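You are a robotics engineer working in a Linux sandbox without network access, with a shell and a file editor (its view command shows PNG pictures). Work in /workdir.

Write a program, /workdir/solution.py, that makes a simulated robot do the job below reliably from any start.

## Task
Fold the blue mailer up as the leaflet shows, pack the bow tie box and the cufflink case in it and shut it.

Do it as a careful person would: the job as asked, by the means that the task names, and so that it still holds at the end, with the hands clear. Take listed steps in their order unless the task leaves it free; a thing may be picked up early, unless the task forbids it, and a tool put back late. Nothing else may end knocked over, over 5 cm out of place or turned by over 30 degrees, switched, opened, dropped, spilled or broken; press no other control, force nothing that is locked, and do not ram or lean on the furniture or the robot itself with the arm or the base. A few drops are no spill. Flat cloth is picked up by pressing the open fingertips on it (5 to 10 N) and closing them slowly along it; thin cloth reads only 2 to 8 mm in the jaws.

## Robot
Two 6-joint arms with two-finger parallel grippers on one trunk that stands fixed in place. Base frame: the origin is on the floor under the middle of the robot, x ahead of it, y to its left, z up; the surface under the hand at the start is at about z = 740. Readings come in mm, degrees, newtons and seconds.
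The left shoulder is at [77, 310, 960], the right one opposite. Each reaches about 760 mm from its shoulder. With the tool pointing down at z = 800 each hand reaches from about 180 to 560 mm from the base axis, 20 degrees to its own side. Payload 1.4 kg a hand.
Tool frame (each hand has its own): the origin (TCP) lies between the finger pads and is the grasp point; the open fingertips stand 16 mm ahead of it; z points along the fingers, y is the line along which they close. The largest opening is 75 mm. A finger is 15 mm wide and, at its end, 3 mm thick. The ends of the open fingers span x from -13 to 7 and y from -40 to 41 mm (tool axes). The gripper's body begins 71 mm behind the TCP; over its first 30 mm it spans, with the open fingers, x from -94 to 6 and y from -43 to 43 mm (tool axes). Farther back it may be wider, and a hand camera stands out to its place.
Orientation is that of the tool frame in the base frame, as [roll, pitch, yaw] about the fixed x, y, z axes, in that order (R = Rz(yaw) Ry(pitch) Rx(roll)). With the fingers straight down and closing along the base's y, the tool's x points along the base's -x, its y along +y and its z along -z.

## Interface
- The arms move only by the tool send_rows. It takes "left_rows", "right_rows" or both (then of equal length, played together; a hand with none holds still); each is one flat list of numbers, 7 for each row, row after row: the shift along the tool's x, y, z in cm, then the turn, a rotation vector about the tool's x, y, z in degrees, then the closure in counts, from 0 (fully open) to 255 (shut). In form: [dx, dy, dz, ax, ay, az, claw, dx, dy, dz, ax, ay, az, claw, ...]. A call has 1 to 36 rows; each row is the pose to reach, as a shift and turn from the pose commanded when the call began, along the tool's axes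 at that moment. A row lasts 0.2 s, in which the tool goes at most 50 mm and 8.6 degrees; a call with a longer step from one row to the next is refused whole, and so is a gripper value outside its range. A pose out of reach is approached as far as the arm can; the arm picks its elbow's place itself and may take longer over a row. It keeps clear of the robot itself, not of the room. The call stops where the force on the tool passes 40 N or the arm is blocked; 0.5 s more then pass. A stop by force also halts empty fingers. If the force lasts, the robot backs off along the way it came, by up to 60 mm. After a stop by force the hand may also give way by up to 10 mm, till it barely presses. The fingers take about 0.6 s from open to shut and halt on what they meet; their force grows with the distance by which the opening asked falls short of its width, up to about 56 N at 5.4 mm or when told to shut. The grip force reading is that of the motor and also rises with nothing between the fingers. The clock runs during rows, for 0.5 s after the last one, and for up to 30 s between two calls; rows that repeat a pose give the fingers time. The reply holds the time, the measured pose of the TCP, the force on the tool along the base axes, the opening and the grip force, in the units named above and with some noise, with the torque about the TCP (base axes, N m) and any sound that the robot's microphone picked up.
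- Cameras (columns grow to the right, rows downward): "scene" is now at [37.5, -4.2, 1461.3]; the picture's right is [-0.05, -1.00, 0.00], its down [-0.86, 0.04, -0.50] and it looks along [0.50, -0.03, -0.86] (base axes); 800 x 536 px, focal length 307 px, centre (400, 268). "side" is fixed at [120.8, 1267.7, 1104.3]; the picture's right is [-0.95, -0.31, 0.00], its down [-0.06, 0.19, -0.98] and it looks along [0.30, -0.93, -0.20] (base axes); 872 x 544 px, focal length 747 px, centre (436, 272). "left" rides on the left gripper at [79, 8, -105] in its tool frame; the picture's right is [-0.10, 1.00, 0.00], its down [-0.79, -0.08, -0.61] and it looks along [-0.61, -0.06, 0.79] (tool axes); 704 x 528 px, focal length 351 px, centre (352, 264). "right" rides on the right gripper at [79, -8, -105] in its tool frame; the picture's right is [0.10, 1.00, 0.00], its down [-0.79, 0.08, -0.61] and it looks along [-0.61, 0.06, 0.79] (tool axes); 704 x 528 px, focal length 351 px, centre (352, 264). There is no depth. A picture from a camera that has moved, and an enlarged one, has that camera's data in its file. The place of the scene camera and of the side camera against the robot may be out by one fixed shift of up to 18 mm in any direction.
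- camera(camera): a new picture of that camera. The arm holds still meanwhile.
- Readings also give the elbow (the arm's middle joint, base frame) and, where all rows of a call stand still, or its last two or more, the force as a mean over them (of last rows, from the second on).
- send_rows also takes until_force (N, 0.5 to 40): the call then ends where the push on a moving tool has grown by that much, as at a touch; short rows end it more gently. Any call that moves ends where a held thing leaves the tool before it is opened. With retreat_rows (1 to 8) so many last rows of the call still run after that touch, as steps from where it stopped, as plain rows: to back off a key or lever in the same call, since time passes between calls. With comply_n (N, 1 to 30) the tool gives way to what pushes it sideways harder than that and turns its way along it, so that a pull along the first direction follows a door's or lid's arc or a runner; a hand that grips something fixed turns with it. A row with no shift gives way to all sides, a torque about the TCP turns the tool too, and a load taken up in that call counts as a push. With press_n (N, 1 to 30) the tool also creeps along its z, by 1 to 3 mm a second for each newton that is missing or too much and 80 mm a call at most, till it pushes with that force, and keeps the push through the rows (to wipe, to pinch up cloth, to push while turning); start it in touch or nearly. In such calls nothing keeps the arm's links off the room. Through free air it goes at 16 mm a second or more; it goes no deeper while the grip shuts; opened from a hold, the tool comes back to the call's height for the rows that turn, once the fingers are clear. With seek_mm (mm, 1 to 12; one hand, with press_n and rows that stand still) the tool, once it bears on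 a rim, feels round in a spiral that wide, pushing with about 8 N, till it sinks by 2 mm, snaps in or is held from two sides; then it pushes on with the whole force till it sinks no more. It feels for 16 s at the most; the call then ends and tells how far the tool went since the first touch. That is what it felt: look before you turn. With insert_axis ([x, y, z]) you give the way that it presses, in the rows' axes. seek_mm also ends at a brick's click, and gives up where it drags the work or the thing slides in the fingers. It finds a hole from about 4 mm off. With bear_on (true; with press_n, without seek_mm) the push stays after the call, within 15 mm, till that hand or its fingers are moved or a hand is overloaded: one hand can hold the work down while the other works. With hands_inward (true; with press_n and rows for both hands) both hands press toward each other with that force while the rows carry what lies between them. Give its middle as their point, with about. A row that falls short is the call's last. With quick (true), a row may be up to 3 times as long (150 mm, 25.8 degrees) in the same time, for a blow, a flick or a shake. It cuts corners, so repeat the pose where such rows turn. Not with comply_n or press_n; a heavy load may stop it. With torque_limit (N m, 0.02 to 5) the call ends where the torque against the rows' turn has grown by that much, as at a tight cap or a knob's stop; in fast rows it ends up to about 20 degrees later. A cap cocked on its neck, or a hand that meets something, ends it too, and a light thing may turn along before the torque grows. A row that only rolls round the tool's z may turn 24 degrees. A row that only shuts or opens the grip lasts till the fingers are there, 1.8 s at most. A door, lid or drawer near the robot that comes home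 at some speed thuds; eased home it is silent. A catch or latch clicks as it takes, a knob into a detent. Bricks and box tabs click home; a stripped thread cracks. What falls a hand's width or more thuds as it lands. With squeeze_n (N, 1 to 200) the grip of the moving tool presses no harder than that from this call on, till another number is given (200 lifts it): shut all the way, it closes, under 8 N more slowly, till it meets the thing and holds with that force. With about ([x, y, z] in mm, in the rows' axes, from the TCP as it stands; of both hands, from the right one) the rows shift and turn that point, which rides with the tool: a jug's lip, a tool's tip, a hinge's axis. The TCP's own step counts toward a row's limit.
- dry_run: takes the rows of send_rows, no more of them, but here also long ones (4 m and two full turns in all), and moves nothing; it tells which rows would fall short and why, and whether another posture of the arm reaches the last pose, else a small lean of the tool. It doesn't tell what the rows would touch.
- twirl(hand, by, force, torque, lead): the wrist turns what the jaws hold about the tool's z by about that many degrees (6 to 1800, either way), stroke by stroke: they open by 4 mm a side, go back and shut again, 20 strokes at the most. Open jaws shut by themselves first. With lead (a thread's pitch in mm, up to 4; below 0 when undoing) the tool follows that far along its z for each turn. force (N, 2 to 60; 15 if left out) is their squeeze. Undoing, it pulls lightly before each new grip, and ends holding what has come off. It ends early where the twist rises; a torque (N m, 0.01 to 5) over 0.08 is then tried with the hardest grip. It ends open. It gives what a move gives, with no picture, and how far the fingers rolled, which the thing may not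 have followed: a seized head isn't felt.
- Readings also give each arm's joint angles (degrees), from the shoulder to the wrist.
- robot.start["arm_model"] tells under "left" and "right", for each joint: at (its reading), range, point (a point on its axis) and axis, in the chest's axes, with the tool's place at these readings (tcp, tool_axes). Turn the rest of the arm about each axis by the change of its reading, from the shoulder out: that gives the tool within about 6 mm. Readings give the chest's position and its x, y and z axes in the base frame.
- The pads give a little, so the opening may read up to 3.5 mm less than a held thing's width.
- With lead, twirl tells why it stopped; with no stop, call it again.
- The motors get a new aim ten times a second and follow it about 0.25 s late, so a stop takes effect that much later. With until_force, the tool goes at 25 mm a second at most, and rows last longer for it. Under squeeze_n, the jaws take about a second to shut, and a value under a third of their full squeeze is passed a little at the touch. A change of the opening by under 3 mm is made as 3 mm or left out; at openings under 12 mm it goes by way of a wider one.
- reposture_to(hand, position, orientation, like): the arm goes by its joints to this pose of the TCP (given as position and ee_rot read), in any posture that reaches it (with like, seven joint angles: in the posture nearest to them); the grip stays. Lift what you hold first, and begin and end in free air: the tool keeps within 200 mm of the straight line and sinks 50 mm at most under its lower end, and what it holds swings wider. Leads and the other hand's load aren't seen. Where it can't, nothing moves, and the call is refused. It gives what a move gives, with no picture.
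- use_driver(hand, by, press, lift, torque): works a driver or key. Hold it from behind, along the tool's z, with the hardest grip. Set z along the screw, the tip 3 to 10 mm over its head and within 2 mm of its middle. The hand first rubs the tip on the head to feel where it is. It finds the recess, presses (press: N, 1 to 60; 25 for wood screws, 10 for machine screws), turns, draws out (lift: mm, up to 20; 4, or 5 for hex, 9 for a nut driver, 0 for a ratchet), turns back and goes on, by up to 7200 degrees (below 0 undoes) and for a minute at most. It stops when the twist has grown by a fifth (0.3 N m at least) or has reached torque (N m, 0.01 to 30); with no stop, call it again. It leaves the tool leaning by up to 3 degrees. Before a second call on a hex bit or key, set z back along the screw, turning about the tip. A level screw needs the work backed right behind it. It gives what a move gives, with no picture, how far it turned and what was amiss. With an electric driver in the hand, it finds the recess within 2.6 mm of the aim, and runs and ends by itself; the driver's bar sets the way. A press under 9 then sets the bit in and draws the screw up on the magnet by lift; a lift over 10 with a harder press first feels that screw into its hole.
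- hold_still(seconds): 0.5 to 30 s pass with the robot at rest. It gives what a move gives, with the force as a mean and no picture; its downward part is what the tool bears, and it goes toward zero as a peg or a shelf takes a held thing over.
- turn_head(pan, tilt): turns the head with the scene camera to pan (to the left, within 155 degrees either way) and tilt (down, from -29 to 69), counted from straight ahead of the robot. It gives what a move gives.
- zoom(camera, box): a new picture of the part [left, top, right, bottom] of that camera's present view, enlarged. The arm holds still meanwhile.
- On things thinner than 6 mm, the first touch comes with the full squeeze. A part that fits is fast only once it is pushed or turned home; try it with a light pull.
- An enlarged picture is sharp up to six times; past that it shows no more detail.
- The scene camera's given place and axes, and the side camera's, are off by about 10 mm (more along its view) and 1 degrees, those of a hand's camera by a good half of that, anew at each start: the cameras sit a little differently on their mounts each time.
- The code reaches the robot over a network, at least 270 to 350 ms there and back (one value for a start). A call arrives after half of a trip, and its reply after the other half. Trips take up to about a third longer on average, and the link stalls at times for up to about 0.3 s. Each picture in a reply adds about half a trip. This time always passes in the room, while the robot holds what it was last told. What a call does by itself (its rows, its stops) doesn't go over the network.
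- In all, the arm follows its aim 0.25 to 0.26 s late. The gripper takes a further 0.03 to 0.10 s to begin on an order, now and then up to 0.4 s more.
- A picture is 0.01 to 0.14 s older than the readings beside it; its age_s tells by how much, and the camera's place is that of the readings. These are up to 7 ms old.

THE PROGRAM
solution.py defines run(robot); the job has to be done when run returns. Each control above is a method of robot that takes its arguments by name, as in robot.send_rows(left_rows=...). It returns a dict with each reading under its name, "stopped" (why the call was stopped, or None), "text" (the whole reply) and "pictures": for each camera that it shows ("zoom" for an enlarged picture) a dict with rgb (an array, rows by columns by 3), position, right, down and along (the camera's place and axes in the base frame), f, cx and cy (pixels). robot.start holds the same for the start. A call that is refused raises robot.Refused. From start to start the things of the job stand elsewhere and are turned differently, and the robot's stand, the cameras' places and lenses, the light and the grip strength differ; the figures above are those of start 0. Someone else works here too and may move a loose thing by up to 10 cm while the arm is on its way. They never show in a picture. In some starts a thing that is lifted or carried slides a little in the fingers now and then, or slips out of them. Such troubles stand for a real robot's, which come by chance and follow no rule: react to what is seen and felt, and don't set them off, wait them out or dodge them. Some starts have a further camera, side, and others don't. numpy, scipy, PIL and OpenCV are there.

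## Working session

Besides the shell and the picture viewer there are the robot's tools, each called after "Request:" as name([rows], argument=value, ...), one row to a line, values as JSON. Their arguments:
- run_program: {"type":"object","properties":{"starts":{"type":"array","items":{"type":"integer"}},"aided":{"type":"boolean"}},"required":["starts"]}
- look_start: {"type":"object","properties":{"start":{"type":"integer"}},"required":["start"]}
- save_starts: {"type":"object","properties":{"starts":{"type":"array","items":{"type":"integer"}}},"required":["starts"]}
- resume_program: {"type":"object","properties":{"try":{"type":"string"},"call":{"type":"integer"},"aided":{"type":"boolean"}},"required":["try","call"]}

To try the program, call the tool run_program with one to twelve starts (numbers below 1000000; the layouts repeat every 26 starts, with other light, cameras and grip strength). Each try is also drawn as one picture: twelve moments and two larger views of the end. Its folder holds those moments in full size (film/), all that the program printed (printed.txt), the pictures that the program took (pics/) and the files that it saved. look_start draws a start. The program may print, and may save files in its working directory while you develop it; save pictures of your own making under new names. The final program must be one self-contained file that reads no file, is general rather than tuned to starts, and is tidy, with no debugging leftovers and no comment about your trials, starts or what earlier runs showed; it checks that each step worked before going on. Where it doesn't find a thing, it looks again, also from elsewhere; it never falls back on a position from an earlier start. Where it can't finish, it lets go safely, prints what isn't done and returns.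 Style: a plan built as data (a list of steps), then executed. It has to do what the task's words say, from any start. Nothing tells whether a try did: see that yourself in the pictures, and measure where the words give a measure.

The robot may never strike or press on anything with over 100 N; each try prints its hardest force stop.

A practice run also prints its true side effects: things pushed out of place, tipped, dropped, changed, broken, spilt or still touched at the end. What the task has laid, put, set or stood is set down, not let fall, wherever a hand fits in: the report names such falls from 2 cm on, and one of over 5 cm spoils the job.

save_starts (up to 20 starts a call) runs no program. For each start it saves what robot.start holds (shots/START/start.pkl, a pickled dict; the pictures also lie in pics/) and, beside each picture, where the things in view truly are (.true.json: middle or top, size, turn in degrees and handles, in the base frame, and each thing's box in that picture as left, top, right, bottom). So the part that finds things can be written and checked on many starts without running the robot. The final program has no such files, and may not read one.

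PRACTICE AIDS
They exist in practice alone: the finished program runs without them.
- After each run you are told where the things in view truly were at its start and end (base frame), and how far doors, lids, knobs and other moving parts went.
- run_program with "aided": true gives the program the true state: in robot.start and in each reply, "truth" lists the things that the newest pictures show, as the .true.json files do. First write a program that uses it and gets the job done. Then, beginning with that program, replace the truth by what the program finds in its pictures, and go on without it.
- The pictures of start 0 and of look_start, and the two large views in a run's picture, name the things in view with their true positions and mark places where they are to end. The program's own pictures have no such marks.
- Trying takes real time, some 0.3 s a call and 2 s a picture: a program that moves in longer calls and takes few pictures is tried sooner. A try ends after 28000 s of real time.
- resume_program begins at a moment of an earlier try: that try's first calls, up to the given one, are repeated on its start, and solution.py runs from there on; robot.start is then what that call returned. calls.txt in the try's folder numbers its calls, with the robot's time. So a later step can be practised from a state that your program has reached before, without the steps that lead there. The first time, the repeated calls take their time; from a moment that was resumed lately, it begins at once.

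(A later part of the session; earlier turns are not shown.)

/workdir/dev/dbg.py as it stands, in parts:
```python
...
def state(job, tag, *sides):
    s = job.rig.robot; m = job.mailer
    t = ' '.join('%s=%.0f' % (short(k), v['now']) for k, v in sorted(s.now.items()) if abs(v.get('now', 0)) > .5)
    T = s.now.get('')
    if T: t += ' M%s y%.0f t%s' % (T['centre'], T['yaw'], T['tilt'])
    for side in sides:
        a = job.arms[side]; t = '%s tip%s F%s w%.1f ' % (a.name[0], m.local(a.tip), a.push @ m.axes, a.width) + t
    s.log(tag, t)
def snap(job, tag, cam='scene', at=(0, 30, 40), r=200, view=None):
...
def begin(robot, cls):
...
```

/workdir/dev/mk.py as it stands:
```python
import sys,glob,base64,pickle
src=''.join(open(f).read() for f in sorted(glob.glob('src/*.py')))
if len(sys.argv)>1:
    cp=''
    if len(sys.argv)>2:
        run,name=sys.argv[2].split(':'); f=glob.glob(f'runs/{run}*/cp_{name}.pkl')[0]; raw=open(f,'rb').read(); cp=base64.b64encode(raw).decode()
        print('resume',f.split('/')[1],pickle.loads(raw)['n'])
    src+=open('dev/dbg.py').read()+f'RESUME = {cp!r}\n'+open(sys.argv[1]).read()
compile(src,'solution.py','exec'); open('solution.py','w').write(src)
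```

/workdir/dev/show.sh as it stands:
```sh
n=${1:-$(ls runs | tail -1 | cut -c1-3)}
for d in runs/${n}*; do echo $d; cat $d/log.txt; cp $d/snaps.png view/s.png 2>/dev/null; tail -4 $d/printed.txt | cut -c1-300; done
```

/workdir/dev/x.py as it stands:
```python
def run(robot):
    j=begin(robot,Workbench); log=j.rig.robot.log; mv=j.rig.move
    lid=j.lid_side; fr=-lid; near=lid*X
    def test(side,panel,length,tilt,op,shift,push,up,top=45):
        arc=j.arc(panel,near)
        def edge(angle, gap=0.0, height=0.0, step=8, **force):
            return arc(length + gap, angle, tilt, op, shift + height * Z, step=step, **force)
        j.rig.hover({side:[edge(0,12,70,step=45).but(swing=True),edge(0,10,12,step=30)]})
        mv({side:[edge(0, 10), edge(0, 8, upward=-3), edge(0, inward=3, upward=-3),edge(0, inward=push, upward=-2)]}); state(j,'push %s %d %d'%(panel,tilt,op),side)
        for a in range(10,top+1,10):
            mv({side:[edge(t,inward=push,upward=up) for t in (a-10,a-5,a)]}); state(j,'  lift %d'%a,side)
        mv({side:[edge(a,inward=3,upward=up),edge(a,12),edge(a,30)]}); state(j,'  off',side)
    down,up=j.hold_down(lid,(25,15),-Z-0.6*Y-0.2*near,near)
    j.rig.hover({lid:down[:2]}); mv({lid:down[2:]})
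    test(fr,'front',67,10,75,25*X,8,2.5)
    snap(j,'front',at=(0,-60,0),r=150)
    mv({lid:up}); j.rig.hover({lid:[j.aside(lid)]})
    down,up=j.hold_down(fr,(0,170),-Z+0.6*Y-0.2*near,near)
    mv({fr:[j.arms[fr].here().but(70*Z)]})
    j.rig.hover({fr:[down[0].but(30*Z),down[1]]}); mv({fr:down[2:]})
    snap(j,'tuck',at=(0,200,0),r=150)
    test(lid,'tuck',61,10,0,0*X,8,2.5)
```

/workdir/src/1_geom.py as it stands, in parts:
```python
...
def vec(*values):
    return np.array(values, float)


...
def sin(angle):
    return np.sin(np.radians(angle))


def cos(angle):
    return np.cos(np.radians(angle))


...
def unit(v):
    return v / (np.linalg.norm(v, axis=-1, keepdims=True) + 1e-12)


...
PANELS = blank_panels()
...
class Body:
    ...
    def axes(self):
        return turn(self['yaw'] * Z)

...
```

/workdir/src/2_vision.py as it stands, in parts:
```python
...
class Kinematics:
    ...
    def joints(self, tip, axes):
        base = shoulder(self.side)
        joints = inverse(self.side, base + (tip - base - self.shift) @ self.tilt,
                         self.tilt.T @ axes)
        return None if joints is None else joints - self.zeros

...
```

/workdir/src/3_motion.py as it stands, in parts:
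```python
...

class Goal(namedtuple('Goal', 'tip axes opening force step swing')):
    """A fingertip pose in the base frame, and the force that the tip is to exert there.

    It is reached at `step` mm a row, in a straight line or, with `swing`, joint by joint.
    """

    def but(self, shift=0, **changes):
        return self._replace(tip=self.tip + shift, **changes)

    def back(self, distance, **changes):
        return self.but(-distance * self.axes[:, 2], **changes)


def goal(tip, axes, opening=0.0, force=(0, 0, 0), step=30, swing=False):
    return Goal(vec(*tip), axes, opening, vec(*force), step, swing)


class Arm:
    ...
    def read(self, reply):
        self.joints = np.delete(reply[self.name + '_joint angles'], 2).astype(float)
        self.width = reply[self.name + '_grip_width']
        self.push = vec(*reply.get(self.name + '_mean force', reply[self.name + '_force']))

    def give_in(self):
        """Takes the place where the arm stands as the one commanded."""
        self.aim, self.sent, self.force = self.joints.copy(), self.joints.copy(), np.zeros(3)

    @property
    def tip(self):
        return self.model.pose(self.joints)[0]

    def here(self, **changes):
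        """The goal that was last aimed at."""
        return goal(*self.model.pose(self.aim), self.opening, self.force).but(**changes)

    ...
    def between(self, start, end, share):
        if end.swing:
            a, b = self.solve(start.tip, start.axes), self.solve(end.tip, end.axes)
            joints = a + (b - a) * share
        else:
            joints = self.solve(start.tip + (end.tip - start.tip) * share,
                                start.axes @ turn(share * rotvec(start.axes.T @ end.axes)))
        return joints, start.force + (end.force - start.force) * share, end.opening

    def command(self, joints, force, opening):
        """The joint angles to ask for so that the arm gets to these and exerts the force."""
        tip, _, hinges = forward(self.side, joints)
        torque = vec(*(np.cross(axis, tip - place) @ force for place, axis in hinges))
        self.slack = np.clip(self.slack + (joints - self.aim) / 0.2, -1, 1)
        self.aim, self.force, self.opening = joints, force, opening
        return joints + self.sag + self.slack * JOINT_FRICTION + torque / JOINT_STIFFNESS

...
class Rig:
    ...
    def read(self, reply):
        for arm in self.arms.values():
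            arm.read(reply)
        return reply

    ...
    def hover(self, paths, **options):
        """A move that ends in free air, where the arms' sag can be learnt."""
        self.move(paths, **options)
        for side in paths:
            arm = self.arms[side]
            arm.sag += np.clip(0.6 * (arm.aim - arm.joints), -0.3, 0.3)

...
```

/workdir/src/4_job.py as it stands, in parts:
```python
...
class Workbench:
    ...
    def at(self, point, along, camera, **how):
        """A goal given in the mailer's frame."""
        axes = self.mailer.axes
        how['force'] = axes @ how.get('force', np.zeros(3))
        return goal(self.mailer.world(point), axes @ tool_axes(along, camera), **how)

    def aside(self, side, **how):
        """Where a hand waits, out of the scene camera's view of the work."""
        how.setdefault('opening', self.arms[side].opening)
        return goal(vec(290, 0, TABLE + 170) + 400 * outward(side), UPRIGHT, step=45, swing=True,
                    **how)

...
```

```bash
cd /workdir && ls runs; for r in 009 010 011 012 013; do d=$(ls -d runs/${r}*|head -1); echo "=== $d"; awk '/^def run/,0' $d/solution.py | cut -c1-220 | head -50; cat $d/log.txt 2>/dev/null | cut -c1-170 | head -40; cut -c1-170 $d/printed.txt | head -40; done
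```

```text
003_start4
004_start20
005_start22
006_start22
007_start22
008_start22
009_start22
010_start22
011_start22
012_start1
013_start1
014_start1
014_start22
014_start4
015_start1
015_start4
016_start4
017_start1
017_start4
018_start4
019_start4
020_start4
=== runs/009_start22
def run(robot):
    g=Rig(robot); g.frame()
    hz=(-.25,0,-1); hx=(1,0,0)
    g.repo('right',g.P((70,0,80),hz,hx))
    g.go(right=[g.P((70,0,-5),hz,hx),g.P((70,0,-50),hz,hx)],step=15,tail=1); g.state('hold','right')
    t=40
    z=A(sin(t),0,-cos(t)); x=(0,-1,0)
    P=lambda u,zz: g.P(A(u,0,zz),z,x)
    g.repo('left',P(-255,60))
    g.go(left=[P(-255,20),P(-255,-3),P(-236,-3),P(-208,-3)],grip={'left':255},step=8); g.state('push','left')
    g.go(left=[P(-208,10),P(-205,30),P(-200,50)],step=8); g.state('up','left')
    g.go(left=[P(-190,65),P(-175,80)],step=8); g.state('up','left'); g.snap('up','left')
    g.go(left=[P(-160,90)],step=8); g.state('up','left'); g.snap('up','left')
    g.go(left=[P(-270,40)],step=20,tail=2); g.state('rel','left')
    g.go(left=[P(-255,-3),P(-180,2)],step=10); g.state('under','left'); g.snap('under','left')
    for a in (45,70,90,120):
        g.go(left=[P(-98-50*cos(b)-4*sin(b),50*sin(b)) for b in range(20,a+1,5)],step=10); g.state('fold %d'%a,'left')
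        g.go(left=[P(-98-50*cos(b)-4*sin(b),50*sin(b)) for b in range(a,0,-15)]+[P(-160,3)],step=15); g.state('rel','left')
    g.upd(robot.hold_still(seconds=5)); g.state('rel5','left')
    g.snap('end','scene')
hold tip[66.5  3.6  1.8] F[  3.  -10.1  26.8] w74.1  M[0. 1. 1.] y-90 t0
push tip[-233.2    5.2    0.5] F[-11.1   2.4   6. ] w0.0  M[0. 1. 1.] y-89 t0
up tip[-203.6   -4.    39.6] F[ 0.5  2.4 -2. ] w0.0  M[1. 1. 1.] y-89 t0
up tip[-178.6   -3.9   70.2] F[-1.5 -0.4 -1.8] w0.0  M[1. 2. 1.] y-89 t0
up tip[-162.8   -3.8   79.9] F[-0.1 -0.3 -2.2] w0.0  M[1. 2. 1.] y-89 t0
rel tip[-270.1   -0.6   41.6] F[ 1.1 -5.3  1.2] w0.0  M[1. 2. 1.] y-89 t0
under tip[-228.7    6.3    0.7] F[-17.8   2.2   9.3] w0.0  M[1. 2. 1.] y-89 t0
fold 45 tip[-199.2   13.9    3.9] F[-14.7   1.2  -1.4] w0.0  M[29.1  7.5  1. ] y-89 t0
rel tip[-201.3   13.8    1.3] F[-10.8  -0.7   6.2] w0.0  M[29.1  7.5  1. ] y-89 t0
fold 70 tip[-123.8   -8.8   31.5] F[ 2.5  0.8 -2.5] w0.0 liw=1 lwt=1 M[42.2  8.3  1. ] y-89 t0
rel tip[-159.7    4.5    8.1] F[ 0.7 -0.4  1.6] w0.0 liw=1 lwt=1 M[42.2  8.3  1. ] y-89 t0
fold 90 tip[-105.2   -6.7   43.1] F[-0.7 -0.7 -2.3] w0.0 liw=1 lwt=1 M[42.2  8.3  1. ] y-89 t0
rel tip[-158.6    3.4    8.3] F[0.7 0.6 1.2] w0.0 liw=1 lwt=1 M[42.2  8.3  1. ] y-89 t0
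fold 120 tip[-78.2  -1.8  47.3] F[-1.9 -3.1  0.9] w0.0 liw=1 lwt=1 M[42.2  8.3  1. ] y-89 t0
rel tip[-159.4    4.5    8.7] F[ 1.  -0.8  2.8] w0.0 liw=1 lwt=1 M[42.2  8.3  1. ] y-89 t0
rel5 tip[-159.7    4.3    8.5] F[0.5 0.2 1.6] w0.0 liw=1 lwt=1 M[42.2  8.3  1. ] y-89 t0
=== runs/010_start22
def run(robot):
    g=Rig(robot); g.frame()
    t=40
    z=A(sin(t),0,-cos(t)); x=(0,-1,0)
    P=lambda u,zz: g.P(A(u,0,zz),z,x)
    g.cmd['left']=P(-215,30); g.g['left']=255; g.state('start','left')
    for u,zz in ((-212,38),(-208,46),(-204,54),(-198,62),(-190,70),(-180,78)):
        g.go(left=[P(u,zz)],step=4,tail=2); g.state('up','left')
    g.snap('up','left')
start tip[-232.4    1.8   18. ] F[-5.   4.2 -1.9] w0.0 liw=3 low=5 lwt=4 M[0. 0. 1.] y-89 t0
up tip[-230.5    1.8   26.1] F[-5.2  2.8 -2.3] w0.0 liw=6 low=5 lwt=7 M[0. 0. 1.] y-89 t0
up tip[-227.4    1.7   34.1] F[-5.6  1.1 -2. ] w0.0 liw=10 low=5 lwt=10 M[0. 0. 1.] y-89 t0
up tip[-223.3    1.6   42.4] F[-5.8  0.3 -1.1] w0.0 liw=13 low=6 lwt=13 M[0. 0. 1.] y-89 t0
up tip[-216.4    1.4   51.4] F[-5.   0.3 -1.2] w0.0 liw=15 low=6 lwt=21 M[0. 0. 1.] y-89 t0
up tip[-204.1   -0.3   58.6] F[-3.3  0.8 -1.5] w0.0 liw=14 low=9 lwt=29 M[0. 0. 1.] y-89 t0
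up tip[-192.5   -1.3   65.8] F[-2.3  0.6 -2. ] w0.0 liw=13 low=11 lwt=37 M[0. 0. 1.] y-89 t0
=== runs/011_start22
def run(robot):
    g=Rig(robot); g.frame()
    t=40
    z=A(sin(t),0,-cos(t)); x=(0,-1,0)
    P=lambda u,zz: g.P(A(u,0,zz),z,x)
    g.cmd['left']=P(-215,30); g.g['left']=255; g.state('start','left')
    g.go(left=[P(u,zz) for u,zz in ((-212,38),(-208,46),(-204,54),(-198,62),(-190,70),(-180,78))],step=4,tail=2); g.state('up','left')
    g.go(left=[P(-240,50)],step=8,tail=2); g.state('rel','left')
    g.upd(robot.hold_still(seconds=3)); g.state('rel3','left')
    g.go(left=[P(-240,12),P(-190,8)],step=10); g.state('under','left'); g.snap('under','left')
    for a in (45,70,90,120):
        g.go(left=[P(-98-55*cos(b)-4*sin(b),55*sin(b)) for b in range(a-35,a+1,7)],step=10,tail=1); g.state('fold %d'%a,'left')
        g.go(left=[P(-98-55*cos(b)-4*sin(b),55*sin(b)) for b in (a-15,a-30,max(a-50,5))],step=15); g.state('rel','left')
    g.upd(robot.hold_still(seconds=10)); g.state('rel10','left')
    g.snap('end','scene')
start tip[-232.4    1.8   18. ] F[-5.   4.2 -1.9] w0.0 liw=3 low=5 lwt=4 M[0. 0. 1.] y-89 t0
up tip[-192.6   -1.4   65.8] F[-2.2 -0.3 -2.3] w0.0 liw=15 low=11 lwt=36 M[0. 0. 1.] y-89 t0
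rel tip[-241.1   -1.1   51.3] F[ 1.5 -5.8  0.8] w0.0 liw=2 lwt=14 M[0. 0. 1.] y-89 t0
rel3 tip[-241.3   -0.7   51.3] F[ 1.1 -4.   1. ] w0.0 liw=2 lwt=14 M[0. 0. 1.] y-89 t0
under tip[-230.4    5.     0.8] F[-13.2  -3.    5.5] w0.0 liw=-3 lwt=6 M[0. 0. 1.] y-89 t0
fold 45 tip[-204.1   10.8    7.2] F[-15.5   1.6   0. ] w0.0 liw=-2 lwt=8 M[23.1  5.6  1. ] y-89 t0
rel tip[-205.6   10.9    0.9] F[-12.9  -2.6   9.4] w0.0 liw=-3 lwt=6 M[23.1  5.6  1. ] y-89 t0
fold 70 tip[-185.1   16.5   29.8] F[-16.8   0.7   3.3] w0.0 liw=6 lwt=20 M[35.1  7.4  1. ] y-90 t0
rel tip[-192.4   16.5   12.4] F[-10.    0.6   4. ] w0.0 liw=1 lwt=11 M[35.1  7.4  1. ] y-90 t0
fold 90 tip[-117.9    1.    50.7] F[-3.8 -4.5  1.3] w0.0 liw=7 low=34 lwt=31 M[35.1  6.4  1. ] y-90 t0
rel tip[-143.     2.1   40. ] F[0.5 2.1 1.2] w0.0 liw=6 low=25 lwt=27 M[35.1  6.4  1. ] y-90 t0
fold 120 tip[-82.8  -2.5  49.3] F[-3.2 -3.8  2. ] w0.0 liw=3 low=62 lwt=18 M[35.1  7.4  1. ] y-90 t0
rel tip[-121.5   -0.5   43.6] F[-0.3  3.1 -1.1] w0.0 liw=4 low=40 lwt=20 M[35.1  7.4  1. ] y-90 t0
rel10 tip[-121.9   -0.5   44. ] F[ 1.1  3.8 -1.9] w0.0 liw=4 low=40 lwt=20 M[35.1  7.4  1. ] y-90 t0
=== runs/012_start1
def run(robot):
    g=Rig(robot); g.frame()
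    hz=(0,-.25,-1); hx=(-.3,1,0)
    g.repo('left',g.P((0,75,80),hz,hx))
    H=g.P((0,75,2),hz,hx)
    g.go(left=[H,g.F('left',H,(0,0,-28))],step=15,tail=3); g.state('hold','left')
    first=True
    for name,t,grip,x,f in (('c10',10,255,(-1,0,0),8),('c25',25,255,(-1,0,0),8),('p5',5,0,(-1,0,0),8),('p20',20,0,(-1,0,0),8),('p35',35,0,(-1,0,0),8),('x0',0,255,(-.3,-1,0),8),('k20',20,255,(-1,-1,0),8),('c40',40,255,(-1
        g.frame(); u=-35
        z=A(0,sin(t),-cos(t)); off=A(0,cos(t),sin(t))*(37.5 if grip==0 else 0)
        P=lambda v,zz: g.P(A(u,v,zz)+off,z,x)
        if first: g.repo('right',P(-145,50)); first=False
        g.go(right=[P(-145,25)],grip={'right':grip},step=30,tail=1)
        g.go(right=[P(-145,5),g.F('right',P(-140,1),(0,0,-2)),g.F('right',P(-126,1),(0,3,-3)),g.F('right',P(-126,1),(0,f+2,-1.5))],step=8,tail=2); g.state(name+' push','right')
        g.go(right=[g.F('right',P(-59-67*cos(a),1+67*sin(a)),(0,(f+2)*cos(a),3-f*sin(a))) for a in (0,4,8,12)],step=4,tail=2); g.state('   up','right')
        g.snap(name,'right')
        g.go(right=[P(-145,25)],step=15,tail=1)
hold tip[-2.1 74.4 -0.1] F[-5.1 -0.1 26.6] w74.7  M[0. 0. 2.] y-12 t0
c10 push tip[ -39.  -122.5    0.7] F[-3.1 -7.3  0.2] w0.0  M[-1.2  0.8  2. ] y-12 t0
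   up tip[ -32.8 -101.1   19.5] F[-0.6 -0.8 -1.6] w0.0 fw=1 M[-1.2  0.8  2. ] y-12 t0
c25 push tip[ -38.1 -124.2    0.4] F[-1.3 -6.5  0.6] w0.0  M[-0.2  1.   2. ] y-12 t0
   up tip[ -39.3 -122.5   12.1] F[-0.3 -6.2 -2.8] w0.0 bw=3 fw=1 M[-0.4  2.   5. ] y-13 t3
p5 push tip[-35.3 -82.4   7.2] F[-4.2 -8.1  0.9] w75.0 fw=1 M[0. 0. 2.] y-13 t1
   up tip[-35.4 -81.5  19. ] F[-0.7 -5.7 -2.6] w75.0 bw=4 fw=1 row=1 M[0. 0. 6.] y-13 t4
p20 push tip[-38.2 -86.6  14.7] F[-2.5 -6.4  0.5] w75.0 fw=1 M[0. 0. 2.] y-13 t0
   up tip[-37.9 -85.8  25.7] F[-0.4 -4.9 -2.8] w75.0 bw=3 fw=1 row=1 M[0. 0. 5.] y-13 t3
p35 push tip[-35.7 -92.6  23.5] F[-1.3 -7.1  0.8] w75.0 fw=1 M[0. 0. 2.] y-13 t0
   up tip[-35.8 -91.8  33.2] F[ 0.5 -5.6 -2.9] w75.0 bw=3 fw=1 M[-0.2  1.   4. ] y-13 t3
x0 push tip[ -38.3 -126.6    3.6] F[-3.1 -9.1  0.5] w0.0 bw=1 fw=1 M[-1.2  0.7  2. ] y-13 t1
   up tip[ -38.7 -125.2   13.5] F[ 0.  -7.3 -2.9] w0.0 bw=3 fw=1 row=1 M[-1.4  1.7  5. ] y-14 t3
k20 push tip[ -34.3 -110.4    5.9] F[-1.1 -4.3  1.6] w0.0  M[0. 0. 2.] y-14 t0
   up tip[-28.4 -98.2  20.8] F[-0.1 -1.4 -2.3] w0.0  M[0. 0. 2.] y-14 t0
c40 push tip[ -35.4 -125.8    0.8] F[ 2.  -8.7  0.9] w0.0  M[-0.2  1.   2. ] y-14 t0
   up tip[ -36.1 -124.    11.8] F[ 0.7 -7.2 -2.9] w0.0 bw=3 fw=1 M[-0.2  1.   4. ] y-14 t3
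=== runs/013_start1
def run(robot):
    g=Rig(robot); g.frame()
    hold(g,'right',-20,185,(0.2,.45,-1),(-1,-.5,0),first=True)
    scoop(g,'left',(-20,240.6),(0,1),61,(-1,0,0),70,first=True)
    g.snap('tuck','left')
    g.go(right=[g.P((-20,185,40),(0.2,.45,-1),(-1,-.5,0))],step=30)
    g.frame()
    hold(g,'right',-10,-35,(0.0,.6,-1),(-1,0,0),f=20)
    b=g.T['tuck flap']['now']; lean=25
    def G(al,be,back=0):
        d=A(0,cos(al),sin(al)); e=A(0,cos(be),sin(be))
        z=-e*cos(lean)+A(sin(lean),0,0)
        return g.P(A(-45,59,1.5)+181.6*d+25*e-z*back,z,(-1,0,0))
    g.go(left=[G(0,b,60)],grip={'left':150},step=20); g.go(left=[G(0,b)],step=10,tail=1); g.settle('left',G(0,b),1)
    g.snap('grip','left')
    g.go(left=[g.cmd['left']],grip={'left':255},tail=3); g.state('grip','left')
    for lo,hi in ((0,30),(35,60),(65,90),(95,120)):
        g.go(left=[G(a,max(a+5,b+a*.45)) for a in range(lo,hi+1,5)],step=20,tail=1); g.state('swing %d'%hi,'left')
    g.snap('over','scene',(0,50,100),330)
    g.go(left=[G(a,a) for a in range(120,89,-5)],step=20,tail=1); g.state('back','left')
    g.go(left=[g.cmd['left']],grip={'left':120},tail=3); g.state('open','left')
    g.snap('open','scene',(0,50,100),330)
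hold tip[-25.6 182.8  -1.6] F[-2.1 -2.7 27.6] w0.0  M[0. 0. 2.] y-12 t0
push tip[-19.2 296.6   2.9] F[5.1 8.4 2.1] w0.0  M[0. 0. 2.] y-12 t0
lift 20 tip[-30.5 269.3  17.6] F[ 4.6  0.1 -2.5] w0.0  M[0. 0. 2.] y-12 t0
lift 45 tip[-28.5 261.5  33.7] F[ 5.7  1.4 -0.7] w0.0  M[0. 0. 2.] y-12 t0
lift 70 tip[-28.7 248.8  43.4] F[ 0.8  0.5 -0.9] w0.0  M[0. 0. 2.] y-12 t0
rel tip[-19.5 298.3  68. ] F[-4.2 -1.6  0.4] w0.0  M[0. 0. 2.] y-12 t0
hold tip[-11.  -36.6   0.3] F[ 2.3 -0.8 16.6] w0.0  M[0. 0. 1.] y-11 t0
   !! IK left [-13.1  80.9 113.2 -98.3   0.9  84.1]
   !! left hand out of reach, approached as far as the arm can: row 9 (row 9: joint 5 at its end (1 is at the shoulder); short by 4.0 mm and 2.0 degrees)
   !! IK left [ -11.5   82.   112.3 -102.2    2.5   87.9]
   !! left hand out of reach, approached as far as the arm can: row 1 (row 1: joint 5 at its end (1 is at the shoulder); short by 8.0 mm and 0.0 degrees)
   !! IK left [  -1.3   85.5  108.7 -103.8   12.7   89.6]
   !! stops so far: 1, the hardest at 43 N
   !! stopped in row 2 (left hand): the force on the tool passed its limit at 43 N (the readings are from after the stop); the commanded pose is now the measured one
   !! IK left [   5.6   94.6  101.2 -105.6   19.6   89.7]
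   !! stops so far: 1, the hardest at 43 N
grip tip[-51.3 317.9  60.2] F[-2.3 -0.4  3.4] w0.0  M[0.8 1.2 1. ] y-11 t0
   !! IK left [   3.8   90.6  105.1 -102.5   17.8   86.5]
   !! left hand out of reach, approached as far as the arm can: row 1 (row 1: joint 5 at its end (1 is at the shoulder); short by 16.0 mm and 1.0 degrees)
   !! stops so far: 1, the hardest at 43 N
swing 30 tip[-51.1 318.   60.2] F[-1.8 -0.9  3.2] w0.0  M[0.8 1.2 1. ] y-11 t0
   !! left hand out of reach, approached as far as the arm can: row 1 (row 1: joint 5 at its end (1 is at the shoulder); short by 19.0 mm and 5.0 degrees)
   !! stops so far: 1, the hardest at 43 N
swing 60 tip[-50.9 318.   60.1] F[-1.4 -0.3  3.4] w0.0  M[0.8 1.2 1. ] y-11 t0
   !! left hand out of reach, approached as far as the arm can: row 1 (row 1: joint 5 at its end (1 is at the shoulder); short by 20.0 mm and 5.0 degrees)
   !! stops so far: 1, the hardest at 43 N
swing 90 tip[-50.6 317.8  60. ] F[-2.4 -1.2  3.9] w0.0  M[0.8 1.2 1. ] y-11 t0
   !! IK left None
   !! left hand out of reach, approached as far as the arm can: row 1 (row 1: joint 5 at its end (1 is at the shoulder); short by 19.0 mm and 5.0 degrees)
   !! stops so far: 1, the hardest at 43 N
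swing 120 tip[-50.4 317.9  59.9] F[-0.8  0.1  3.1] w0.0  M[0.8 1.2 1. ] y-11 t0
   !! IK left None
   !! left hand out of reach, approached as far as the arm can: row 1 (row 1: joint 5 at its end (1 is at the shoulder); short by 4.0 mm and 5.0 degrees)
   !! stops so far: 1, the hardest at 43 N
back tip[-50.1 318.   59.9] F[-1.3  0.   2.1] w0.0  M[0.8 1.2 1. ] y-11 t0
   !! stops so far: 1, the hardest at 43 N
open tip[-49.9 318.1  59.8] F[-1.6 -0.3  2.8] w40.0  M[0.8 1.2 1. ] y-11 t0
```

```bash
cd /workdir && sed -i 's/25\*X,8,2.5)/25*X,16,2.5)/; s/0\*X,8,2.5)/0*X,16,2.5)/; s/0.2\*near,near)/0.2*near,near,25)/' dev/x.py && python3 dev/mk.py dev/x.py 018:A
```

```text
resume 018_start4 42
```

Request:
resume_program(try="018_start4", call=42, aided=true)

```text
start 4: the program ran to its end; ended at 122 s after 23 calls; force stops 0; side effects: gift mailer lid is still touched; picture: runs/021_start4/film.png
truly, at the start (base frame, mm): blue mailer middle [447.0, 2.0, 741.0], turned 38.0 degrees; bow tie box middle [533.0, 450.0, 749.0], turned 56.0 degrees; blue mailer inside top [444.0, 5.0, 743.0], turned 38.0 degrees; cufflink case middle [506.0, -296.0, 751.0], turned 116.0 degrees; blue mailer tuck flap middle [282.0, 217.0, 741.0], turned to -0.0 degrees (shut 90.0, open 0.0); blue mailer right lid wing middle [423.0, 216.0, 741.0], turned to 0.0 degrees (shut 90.0, open 0.0); blue mailer left front ear middle [406.0, -144.0, 741.0], turned to -0.0 degrees (shut 90.0, open 0.0); blue mailer left inner wall middle [284.0, -123.0, 741.0], turned to -0.0 degrees (shut 90.0, open 0.0); blue mailer lid middle [335.0, 148.0, 741.0], turned to -0.0 degrees (shut 90.0, open 0.0)
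truly, at the end (base frame, mm): blue mailer middle [412.0, -107.0, 742.0], turned 3.0 degrees; bow tie box middle [533.0, 450.0, 749.0], turned 56.0 degrees; blue mailer inside top [412.0, -103.0, 743.0], turned 3.0 degrees; cufflink case middle [506.0, -296.0, 751.0], turned 116.0 degrees; blue mailer lid middle [402.0, 76.0, 741.0], turned to 0.0 degrees (shut 90.0, open 0.0); blue mailer back wall middle [407.0, -14.0, 741.0], turned to -0.0 degrees (shut 90.0, open 0.0); blue mailer tuck flap middle [397.0, 163.0, 741.0], turned to 0.0 degrees (shut 90.0, open 0.0); blue mailer left lid wing middle [290.0, 70.0, 742.0], turned to 0.1 degrees (shut 90.0, open 0.0); blue mailer right lid wing middle [513.0, 83.0, 742.0], turned to 0.1 degrees (shut 90.0, open 0.0); blue mailer left back ear middle [286.0, -23.0, 742.0], turned to 0.1 degrees (shut 90.0, open 0.0); blue mailer right back ear middle [528.0, -9.0, 742.0], turned to 0.0 degrees (shut 90.0, open 0.0); blue mailer left outer wall middle [280.0, -115.0, 742.0], turned to 0.0 degrees (shut 90.0, open 0.0); blue mailer right outer wall middle [544.0, -99.0, 742.0], turned to 0.0 degrees (shut 90.0, open 0.0); blue mailer left wall top middle [244.0, -117.0, 742.0], turned to -0.0 degrees (shut 90.0, open 0.0); blue mailer right wall top middle [581.0, -97.0, 742.0], turned to -0.0 degrees (shut 90.0, open 0.0); blue mailer front wall middle [418.0, -199.0, 742.0], turned to 0.1 degrees (shut 90.0, open 0.0)
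truly, parts that move: blue mailer tuck flap turns from 90 (shut) to 0 (open) degrees: -0 at the start, -0 to 12.4 on the way, 0 at the end; blue mailer right lid wing turns from 90 (shut) to 0 (open) degrees: 0 at the start, 0 to 0.1 on the way, 0.1 at the end; blue mailer left front ear turns from 90 (shut) to 0 (open) degrees: -0 at the start, -0 to -0 on the way, 0 at the end; blue mailer left inner wall turns from 90 (shut) to 0 (open) degrees: -0 at the start, -0 to -0 on the way, -0 at the end; blue mailer lid turns from 90 (shut) to 0 (open) degrees: -0 at the start, -0 to -0 on the way, 0 at the end; blue mailer front wall turns from 90 (shut) to 0 (open) degrees: 0 at the start, 0 to 14.9 on the way, 0.1 at the end; blue mailer left outer wall turns from 90 (shut) to 0 (open) degrees: 0 at the start, 0 to 0 on the way, 0 at the end; blue mailer left wall top turns from 90 (shut) to 0 (open) degrees: -0 at the start, -0 to -0 on the way, -0 at the end
```

```bash
cd /workdir && sh dev/show.sh
```

```text
runs/021_start4
46/87s push front 10 75 r tip[ 21.6 -84.9   8.8] F[  2.5 -12.9   0.5] w75.0  M[411.0, -106.0, 741.0] y3 t0
47/88s   lift 10 r tip[ 21.5 -85.2  11.8] F[  0.2 -12.   -3.1] w75.0 fw=2 M[411.0, -106.0, 741.0] y3 t0
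48/90s   lift 20 r tip[ 21.1 -84.5  17.4] F[  1.5 -11.4  -2.8] w75.0 fw=8 M[411.0, -106.0, 741.0] y3 t0
49/91s   lift 30 r tip[ 21.  -84.2  21.5] F[  0.8 -11.5  -3. ] w75.0 fw=12 M[411.0, -106.0, 741.0] y3 t0
50/93s   lift 40 r tip[ 20.7 -83.4  24.7] F[  2.7 -11.5  -4.9] w75.0 fw=15 M[411.0, -106.0, 741.0] y3 t0
51/95s   off r tip[ 25.8 -95.4  67.8] F[ 2.6  0.9 -2.3] w75.0  M[411.0, -106.0, 741.0] y3 t0
60/114s push tuck 10 0 l tip[ -2.1 299.1   1.5] F[-3.6 13.2  2. ] w0.0  M[412.0, -107.0, 742.0] y3 t0
61/115s   lift 10 l tip[ -1.8 298.4   9.9] F[ 0.4 10.6 -4. ] w0.0 tf=7 M[412.0, -107.0, 742.0] y3 t0
62/117s   lift 20 l tip[ -1.1 297.3  15.6] F[ 1.8 11.  -2.7] w0.0 tf=12 M[412.0, -107.0, 742.0] y3 t0
63/118s   lift 30 l tip[ -5.9 250.3  31.9] F[ 1.6  0.8 -3.7] w0.0  M[412.0, -107.0, 742.0] y3 t0
64/120s   lift 40 l tip[ -5.3 248.7  35.2] F[ 0.3  0.9 -2.2] w0.0  M[412.0, -107.0, 742.0] y3 t0
65/122s   off l tip[ -0.3 309.2  59.4] F[ 2.1 -1.8 -1.3] w0.0  M[412.0, -107.0, 742.0] y3 t0
```

```bash
cd /workdir && python3 - <<'E'
import re
p='src/3_motion.py'; s=open(p).read()
s=s.replace('''class Goal(namedtuple('Goal', 'tip axes opening force step swing')):
    """A fingertip pose in the base frame, and the force that the tip is to exert there.

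    It is reached at `step` mm a row, in a straight line or, with `swing`, joint by joint.
    """
''','''class Goal(namedtuple('Goal', 'tip axes opening force lever step swing')):
    """A fingertip pose in the base frame, and the force to exert at `lever` from the tip.

    It is reached at `step` mm a row, in a straight line or, with `swing`, joint by joint.
    """
''')
s=s.replace('''def goal(tip, axes, opening=0.0, force=(0, 0, 0), step=30, swing=False):
    return Goal(vec(*tip), axes, opening, vec(*force), step, swing)''','''def goal(tip, axes, opening=0.0, force=(0, 0, 0), lever=(0, 0, 0), step=30, swing=False):
    return Goal(vec(*tip), axes, opening, vec(*force), vec(*lever), step, swing)''')
s=s.replace('''        self.aim, self.sent, self.force = self.joints.copy(), self.joints.copy(), np.zeros(3)
''','''        self.aim, self.sent = self.joints.copy(), self.joints.copy()
        self.force, self.lever = np.zeros((2, 3))
''')
s=s.replace("return goal(*self.model.pose(self.aim), self.opening, self.force).but(**changes)","return goal(*self.model.pose(self.aim), self.opening, self.force, self.lever).but(**changes)")
s=s.replace('''        return joints, start.force + (end.force - start.force) * share, end.opening

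    def command(self, joints, force, opening):''','''        return (joints, start.force + (end.force - start.force) * share,
                start.lever + (end.lever - start.lever) * share, end.opening)

    def command(self, joints, force, lever, opening):''')
s=s.replace("np.cross(axis, tip - place) @ force","np.cross(axis, tip + lever - place) @ force")
s=s.replace("self.aim, self.force, self.opening = joints, force, opening","self.aim, self.force, self.lever, self.opening = joints, force, lever, opening")
open(p,'w').write(s)
p='src/4_job.py'; s=open(p).read()
s=s.replace('''        how['force'] = axes @ how.get('force', np.zeros(3))
''','''        for key in ('force', 'lever'):
            how[key] = axes @ how.get(key, np.zeros(3))
''')
open(p,'w').write(s)
E
cat > dev/x.py <<'E'
def run(robot):
    j=begin(robot,Workbench); log=j.rig.robot.log; mv=j.rig.move
    lid=j.lid_side; fr=-lid; near=lid*X
    def test(side,panel,length,shift,press,squeeze,net,top=50):
        hinge,out=PANELS[panel].hinge+shift,PANELS[panel].outward
        def edge(a): return hinge+length*(out*cos(a)+Z*sin(a))-1.5*(Z*cos(a)-out*sin(a))
        B=edge(0)-75*out+3*Z
        def pose(A,B,at,force,op,step=8):
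            d=unit(A-B); along=out*d[2]-Z*(d@out)
            return j.at((A+B)/2,along,near,opening=op,force=force,lever=(A-B)/2*at,step=step)
        A=edge(0)
        P=lambda s,up,**k: pose(A+s,B+s+up*Z,**k)
        j.rig.hover({side:[P(8*out+70*Z,6,at=0,force=0*Z,op=75,step=45).but(swing=True),P(8*out+12*Z,6,at=0,force=0*Z,op=75,step=30)]})
        mv({side:[P(8*out,6,at=1,force=0*Z,op=75),P(8*out,6,at=1,force=-3*Z,op=75),P(-1*out,6,at=1,force=-3*Z-1.5*out,op=75,step=5)]}); state(j,'at edge '+str(panel),side)
        mv({side:[P(0*Z,0,at=-.5,force=-press*Z,op=75)]},rest=1); state(j,' pressed',side)
        mv({side:[P(0*Z,0,at=-.6,force=-press*Z-net*out,op=0)]},rest=4,squeeze_n=squeeze); state(j,' squeezed',side)
        for a in range(10,top+1,10):
            mv({side:[pose(edge(t),B,-1.1,-press*Z-net*out,0) for t in (a-5,a)]}); state(j,'  lift %d'%a,side)
            if a==30: snap(j,'lift','side',at=hinge,r=130)
        g=j.arms[side].here(opening=75)
        mv({side:[g,g,g.but(force=0*Z),g.but(40*Z+10*j.mailer.axes@out,force=0*Z)]},squeeze_n=200); state(j,'  off',side)
        j.rig.hover({side:[j.aside(side)]})
    test(fr,'front',67,30*X,25,12,4)
    snap(j,'front',at=(0,-60,0),r=150); state(j,'')
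    snap(j,'tuck',at=(0,200,0),r=150)
    test(lid,'tuck',61,0*X,25,12,4)
    snap(j,'tuck',at=(0,200,0),r=150); state(j,'')
E
python3 dev/mk.py dev/x.py 018:A
```

```text
resume 018_start4 42
```

Request:
resume_program(try="018_start4", call=42, aided=true)

```text
start 4: the program ran to its end; ended at 124 s after 28 calls; force stops 0; side effects: none; picture: runs/022_start4/film.png
truly, at the start (base frame, mm): blue mailer middle [447.0, 2.0, 741.0], turned 38.0 degrees; bow tie box middle [533.0, 450.0, 749.0], turned 56.0 degrees; blue mailer inside top [444.0, 5.0, 743.0], turned 38.0 degrees; cufflink case middle [506.0, -296.0, 751.0], turned 116.0 degrees; blue mailer tuck flap middle [282.0, 217.0, 741.0], turned to -0.0 degrees (shut 90.0, open 0.0); blue mailer right lid wing middle [423.0, 216.0, 741.0], turned to 0.0 degrees (shut 90.0, open 0.0); blue mailer left front ear middle [406.0, -144.0, 741.0], turned to -0.0 degrees (shut 90.0, open 0.0); blue mailer left inner wall middle [284.0, -123.0, 741.0], turned to -0.0 degrees (shut 90.0, open 0.0); blue mailer lid middle [335.0, 148.0, 741.0], turned to -0.0 degrees (shut 90.0, open 0.0)
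truly, at the end (base frame, mm): blue mailer middle [411.0, -108.0, 742.0], turned 3.0 degrees; bow tie box middle [533.0, 450.0, 749.0], turned 56.0 degrees; blue mailer inside top [410.0, -104.0, 743.0], turned 3.0 degrees; cufflink case middle [506.0, -296.0, 751.0], turned 116.0 degrees; blue mailer left front ear middle [294.0, -205.0, 747.0], turned to 0.0 degrees (shut 90.0, open 0.0); blue mailer front wall middle [416.0, -199.0, 747.0], turned to 10.4 degrees (shut 90.0, open 0.0); blue mailer tuck flap middle [396.0, 161.0, 751.0], turned to 17.6 degrees (shut 90.0, open 0.0); blue mailer left outer wall middle [279.0, -115.0, 742.0], turned to 0.1 degrees (shut 90.0, open 0.0); blue mailer left wall top middle [242.0, -117.0, 742.0], turned to 0.0 degrees (shut 90.0, open 0.0); blue mailer left inner wall middle [206.0, -119.0, 742.0], turned to 0.0 degrees (shut 90.0, open 0.0); blue mailer left lid wing middle [289.0, 70.0, 742.0], turned to 0.2 degrees (shut 90.0, open 0.0); blue mailer right front ear middle [537.0, -192.0, 747.0], turned to 0.0 degrees (shut 90.0, open 0.0); blue mailer lid middle [401.0, 75.0, 742.0], turned to -0.0 degrees (shut 90.0, open 0.0); blue mailer right lid wing middle [512.0, 82.0, 742.0], turned to 0.1 degrees (shut 90.0, open 0.0); blue mailer left back ear middle [285.0, -23.0, 742.0], turned to 0.0 degrees (shut 90.0, open 0.0); blue mailer right outer wall middle [542.0, -101.0, 742.0], turned to 0.0 degrees (shut 90.0, open 0.0)
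truly, parts that move: blue mailer tuck flap turns from 90 (shut) to 0 (open) degrees: -0 at the start, -0 to 44.3 on the way, 17.6 at the end; blue mailer right lid wing turns from 90 (shut) to 0 (open) degrees: 0 at the start, 0 to 0.1 on the way, 0.1 at the end; blue mailer left front ear turns from 90 (shut) to 0 (open) degrees: -0 at the start, -0 to -0 on the way, 0 at the end; blue mailer left inner wall turns from 90 (shut) to 0 (open) degrees: -0 at the start, -0 to -0 on the way, 0 at the end; blue mailer lid turns from 90 (shut) to 0 (open) degrees: -0 at the start, -0 to -0 on the way, -0 at the end; blue mailer front wall turns from 90 (shut) to 0 (open) degrees: 0 at the start, 0 to 29 on the way, 10.4 at the end; blue mailer left outer wall turns from 90 (shut) to 0 (open) degrees: 0 at the start, 0 to 0.1 on the way, 0.1 at the end; blue mailer left wall top turns from 90 (shut) to 0 (open) degrees: -0 at the start, -0 to -0 on the way, 0 at the end
```

```bash
cd /workdir && sh dev/show.sh
```

```text
runs/022_start4
44/80s at edge front r tip[ 29.3 -92.    7.1] F[ 0.8 -3.5  2.7] w75.0  M[411.0, -106.0, 742.0] y3 t0
45/82s  pressed r tip[ 27.4 -94.1   1.6] F[-2.7 -1.8 23.8] w74.7  M[411.0, -106.0, 741.0] y3 t0
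46/84s  squeezed r tip[ 27.2 -91.5   2. ] F[ 2.1 -4.4 23.8] w69.9  M[411.0, -106.0, 742.0] y3 t0
47/86s   lift 10 r tip[ 27.9 -91.3   7.1] F[-1.6 -4.7 24.7] w69.6 fw=9 M[411.0, -106.0, 741.0] y3 t0
48/87s   lift 20 r tip[ 27.2 -89.6  12.4] F[-1.7 -4.6 22.3] w69.0 fw=19 M[411.0, -106.0, 741.0] y3 t0
49/89s   lift 30 r tip[ 27.3 -86.5  18.1] F[-0.8 -3.7 22.4] w67.5 fw=29 M[411.0, -106.0, 741.0] y3 t0
52/92s   lift 40 r tip[ 28.  -78.9  17.7] F[ 1.8 -0.1 17.6] w48.0 fw=11 M[411.0, -105.0, 742.0] y3 t0
53/94s   lift 50 r tip[ 27.7 -68.2   8.8] F[ 6.5  4.  16.1] w12.3 fw=11 M[411.0, -107.0, 742.0] y3 t0
54/97s   off r tip[ 28.9 -94.2  68.7] F[5.4 3.5 0.2] w75.0 fw=10 M[411.0, -108.0, 742.0] y3 t0
56/100s  fw=10 M[411.0, -108.0, 742.0] y3 t0
59/105s at edge tuck l tip[ -2.2 269.5   4.4] F[-4.5  5.4  4.4] w75.0 fw=10 M[411.0, -108.0, 742.0] y3 t0
60/107s  pressed l tip[ -4.2 271.3  -0.2] F[-0.7  4.4 24.4] w74.7 fw=10 M[411.0, -108.0, 742.0] y3 t0
61/109s  squeezed l tip[ -3.8 266.6   0.1] F[-0.2  6.5 23.6] w66.6 fw=10 M[411.0, -107.0, 742.0] y3 t0
62/110s   lift 10 l tip[ -3.9 266.6   4.7] F[ 0.2  5.8 23.6] w66.3 fw=10 tf=9 M[411.0, -107.0, 742.0] y3 t0
63/112s   lift 20 l tip[ -3.4 264.4  10.3] F[-0.5  4.4 21.6] w65.7 fw=10 tf=19 M[411.0, -107.0, 742.0] y3 t0
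64/114s   lift 30 l tip[ -4.1 262.7  14.7] F[ 0.1  3.7 20.8] w63.6 fw=10 tf=28 M[411.0, -107.0, 742.0] y3 t0
66/116s   lift 40 l tip[ -4.7 263.5  18.3] F[-3.4  6.2 19.9] w57.3 fw=10 tf=35 M[411.0, -108.0, 742.0] y3 t0
67/118s   lift 50 l tip[ -4.7 259.9  21.6] F[-1.5  5.2 19.6] w57.3 fw=10 tf=44 M[411.0, -108.0, 742.0] y3 t0
68/120s   off l tip[  3.6 265.3  65.5] F[ 3.4 -2.6 -2. ] w75.0 fw=10 tf=18 M[411.0, -108.0, 742.0] y3 t0
70/123s  fw=10 tf=18 M[411.0, -108.0, 742.0] y3 t0
```

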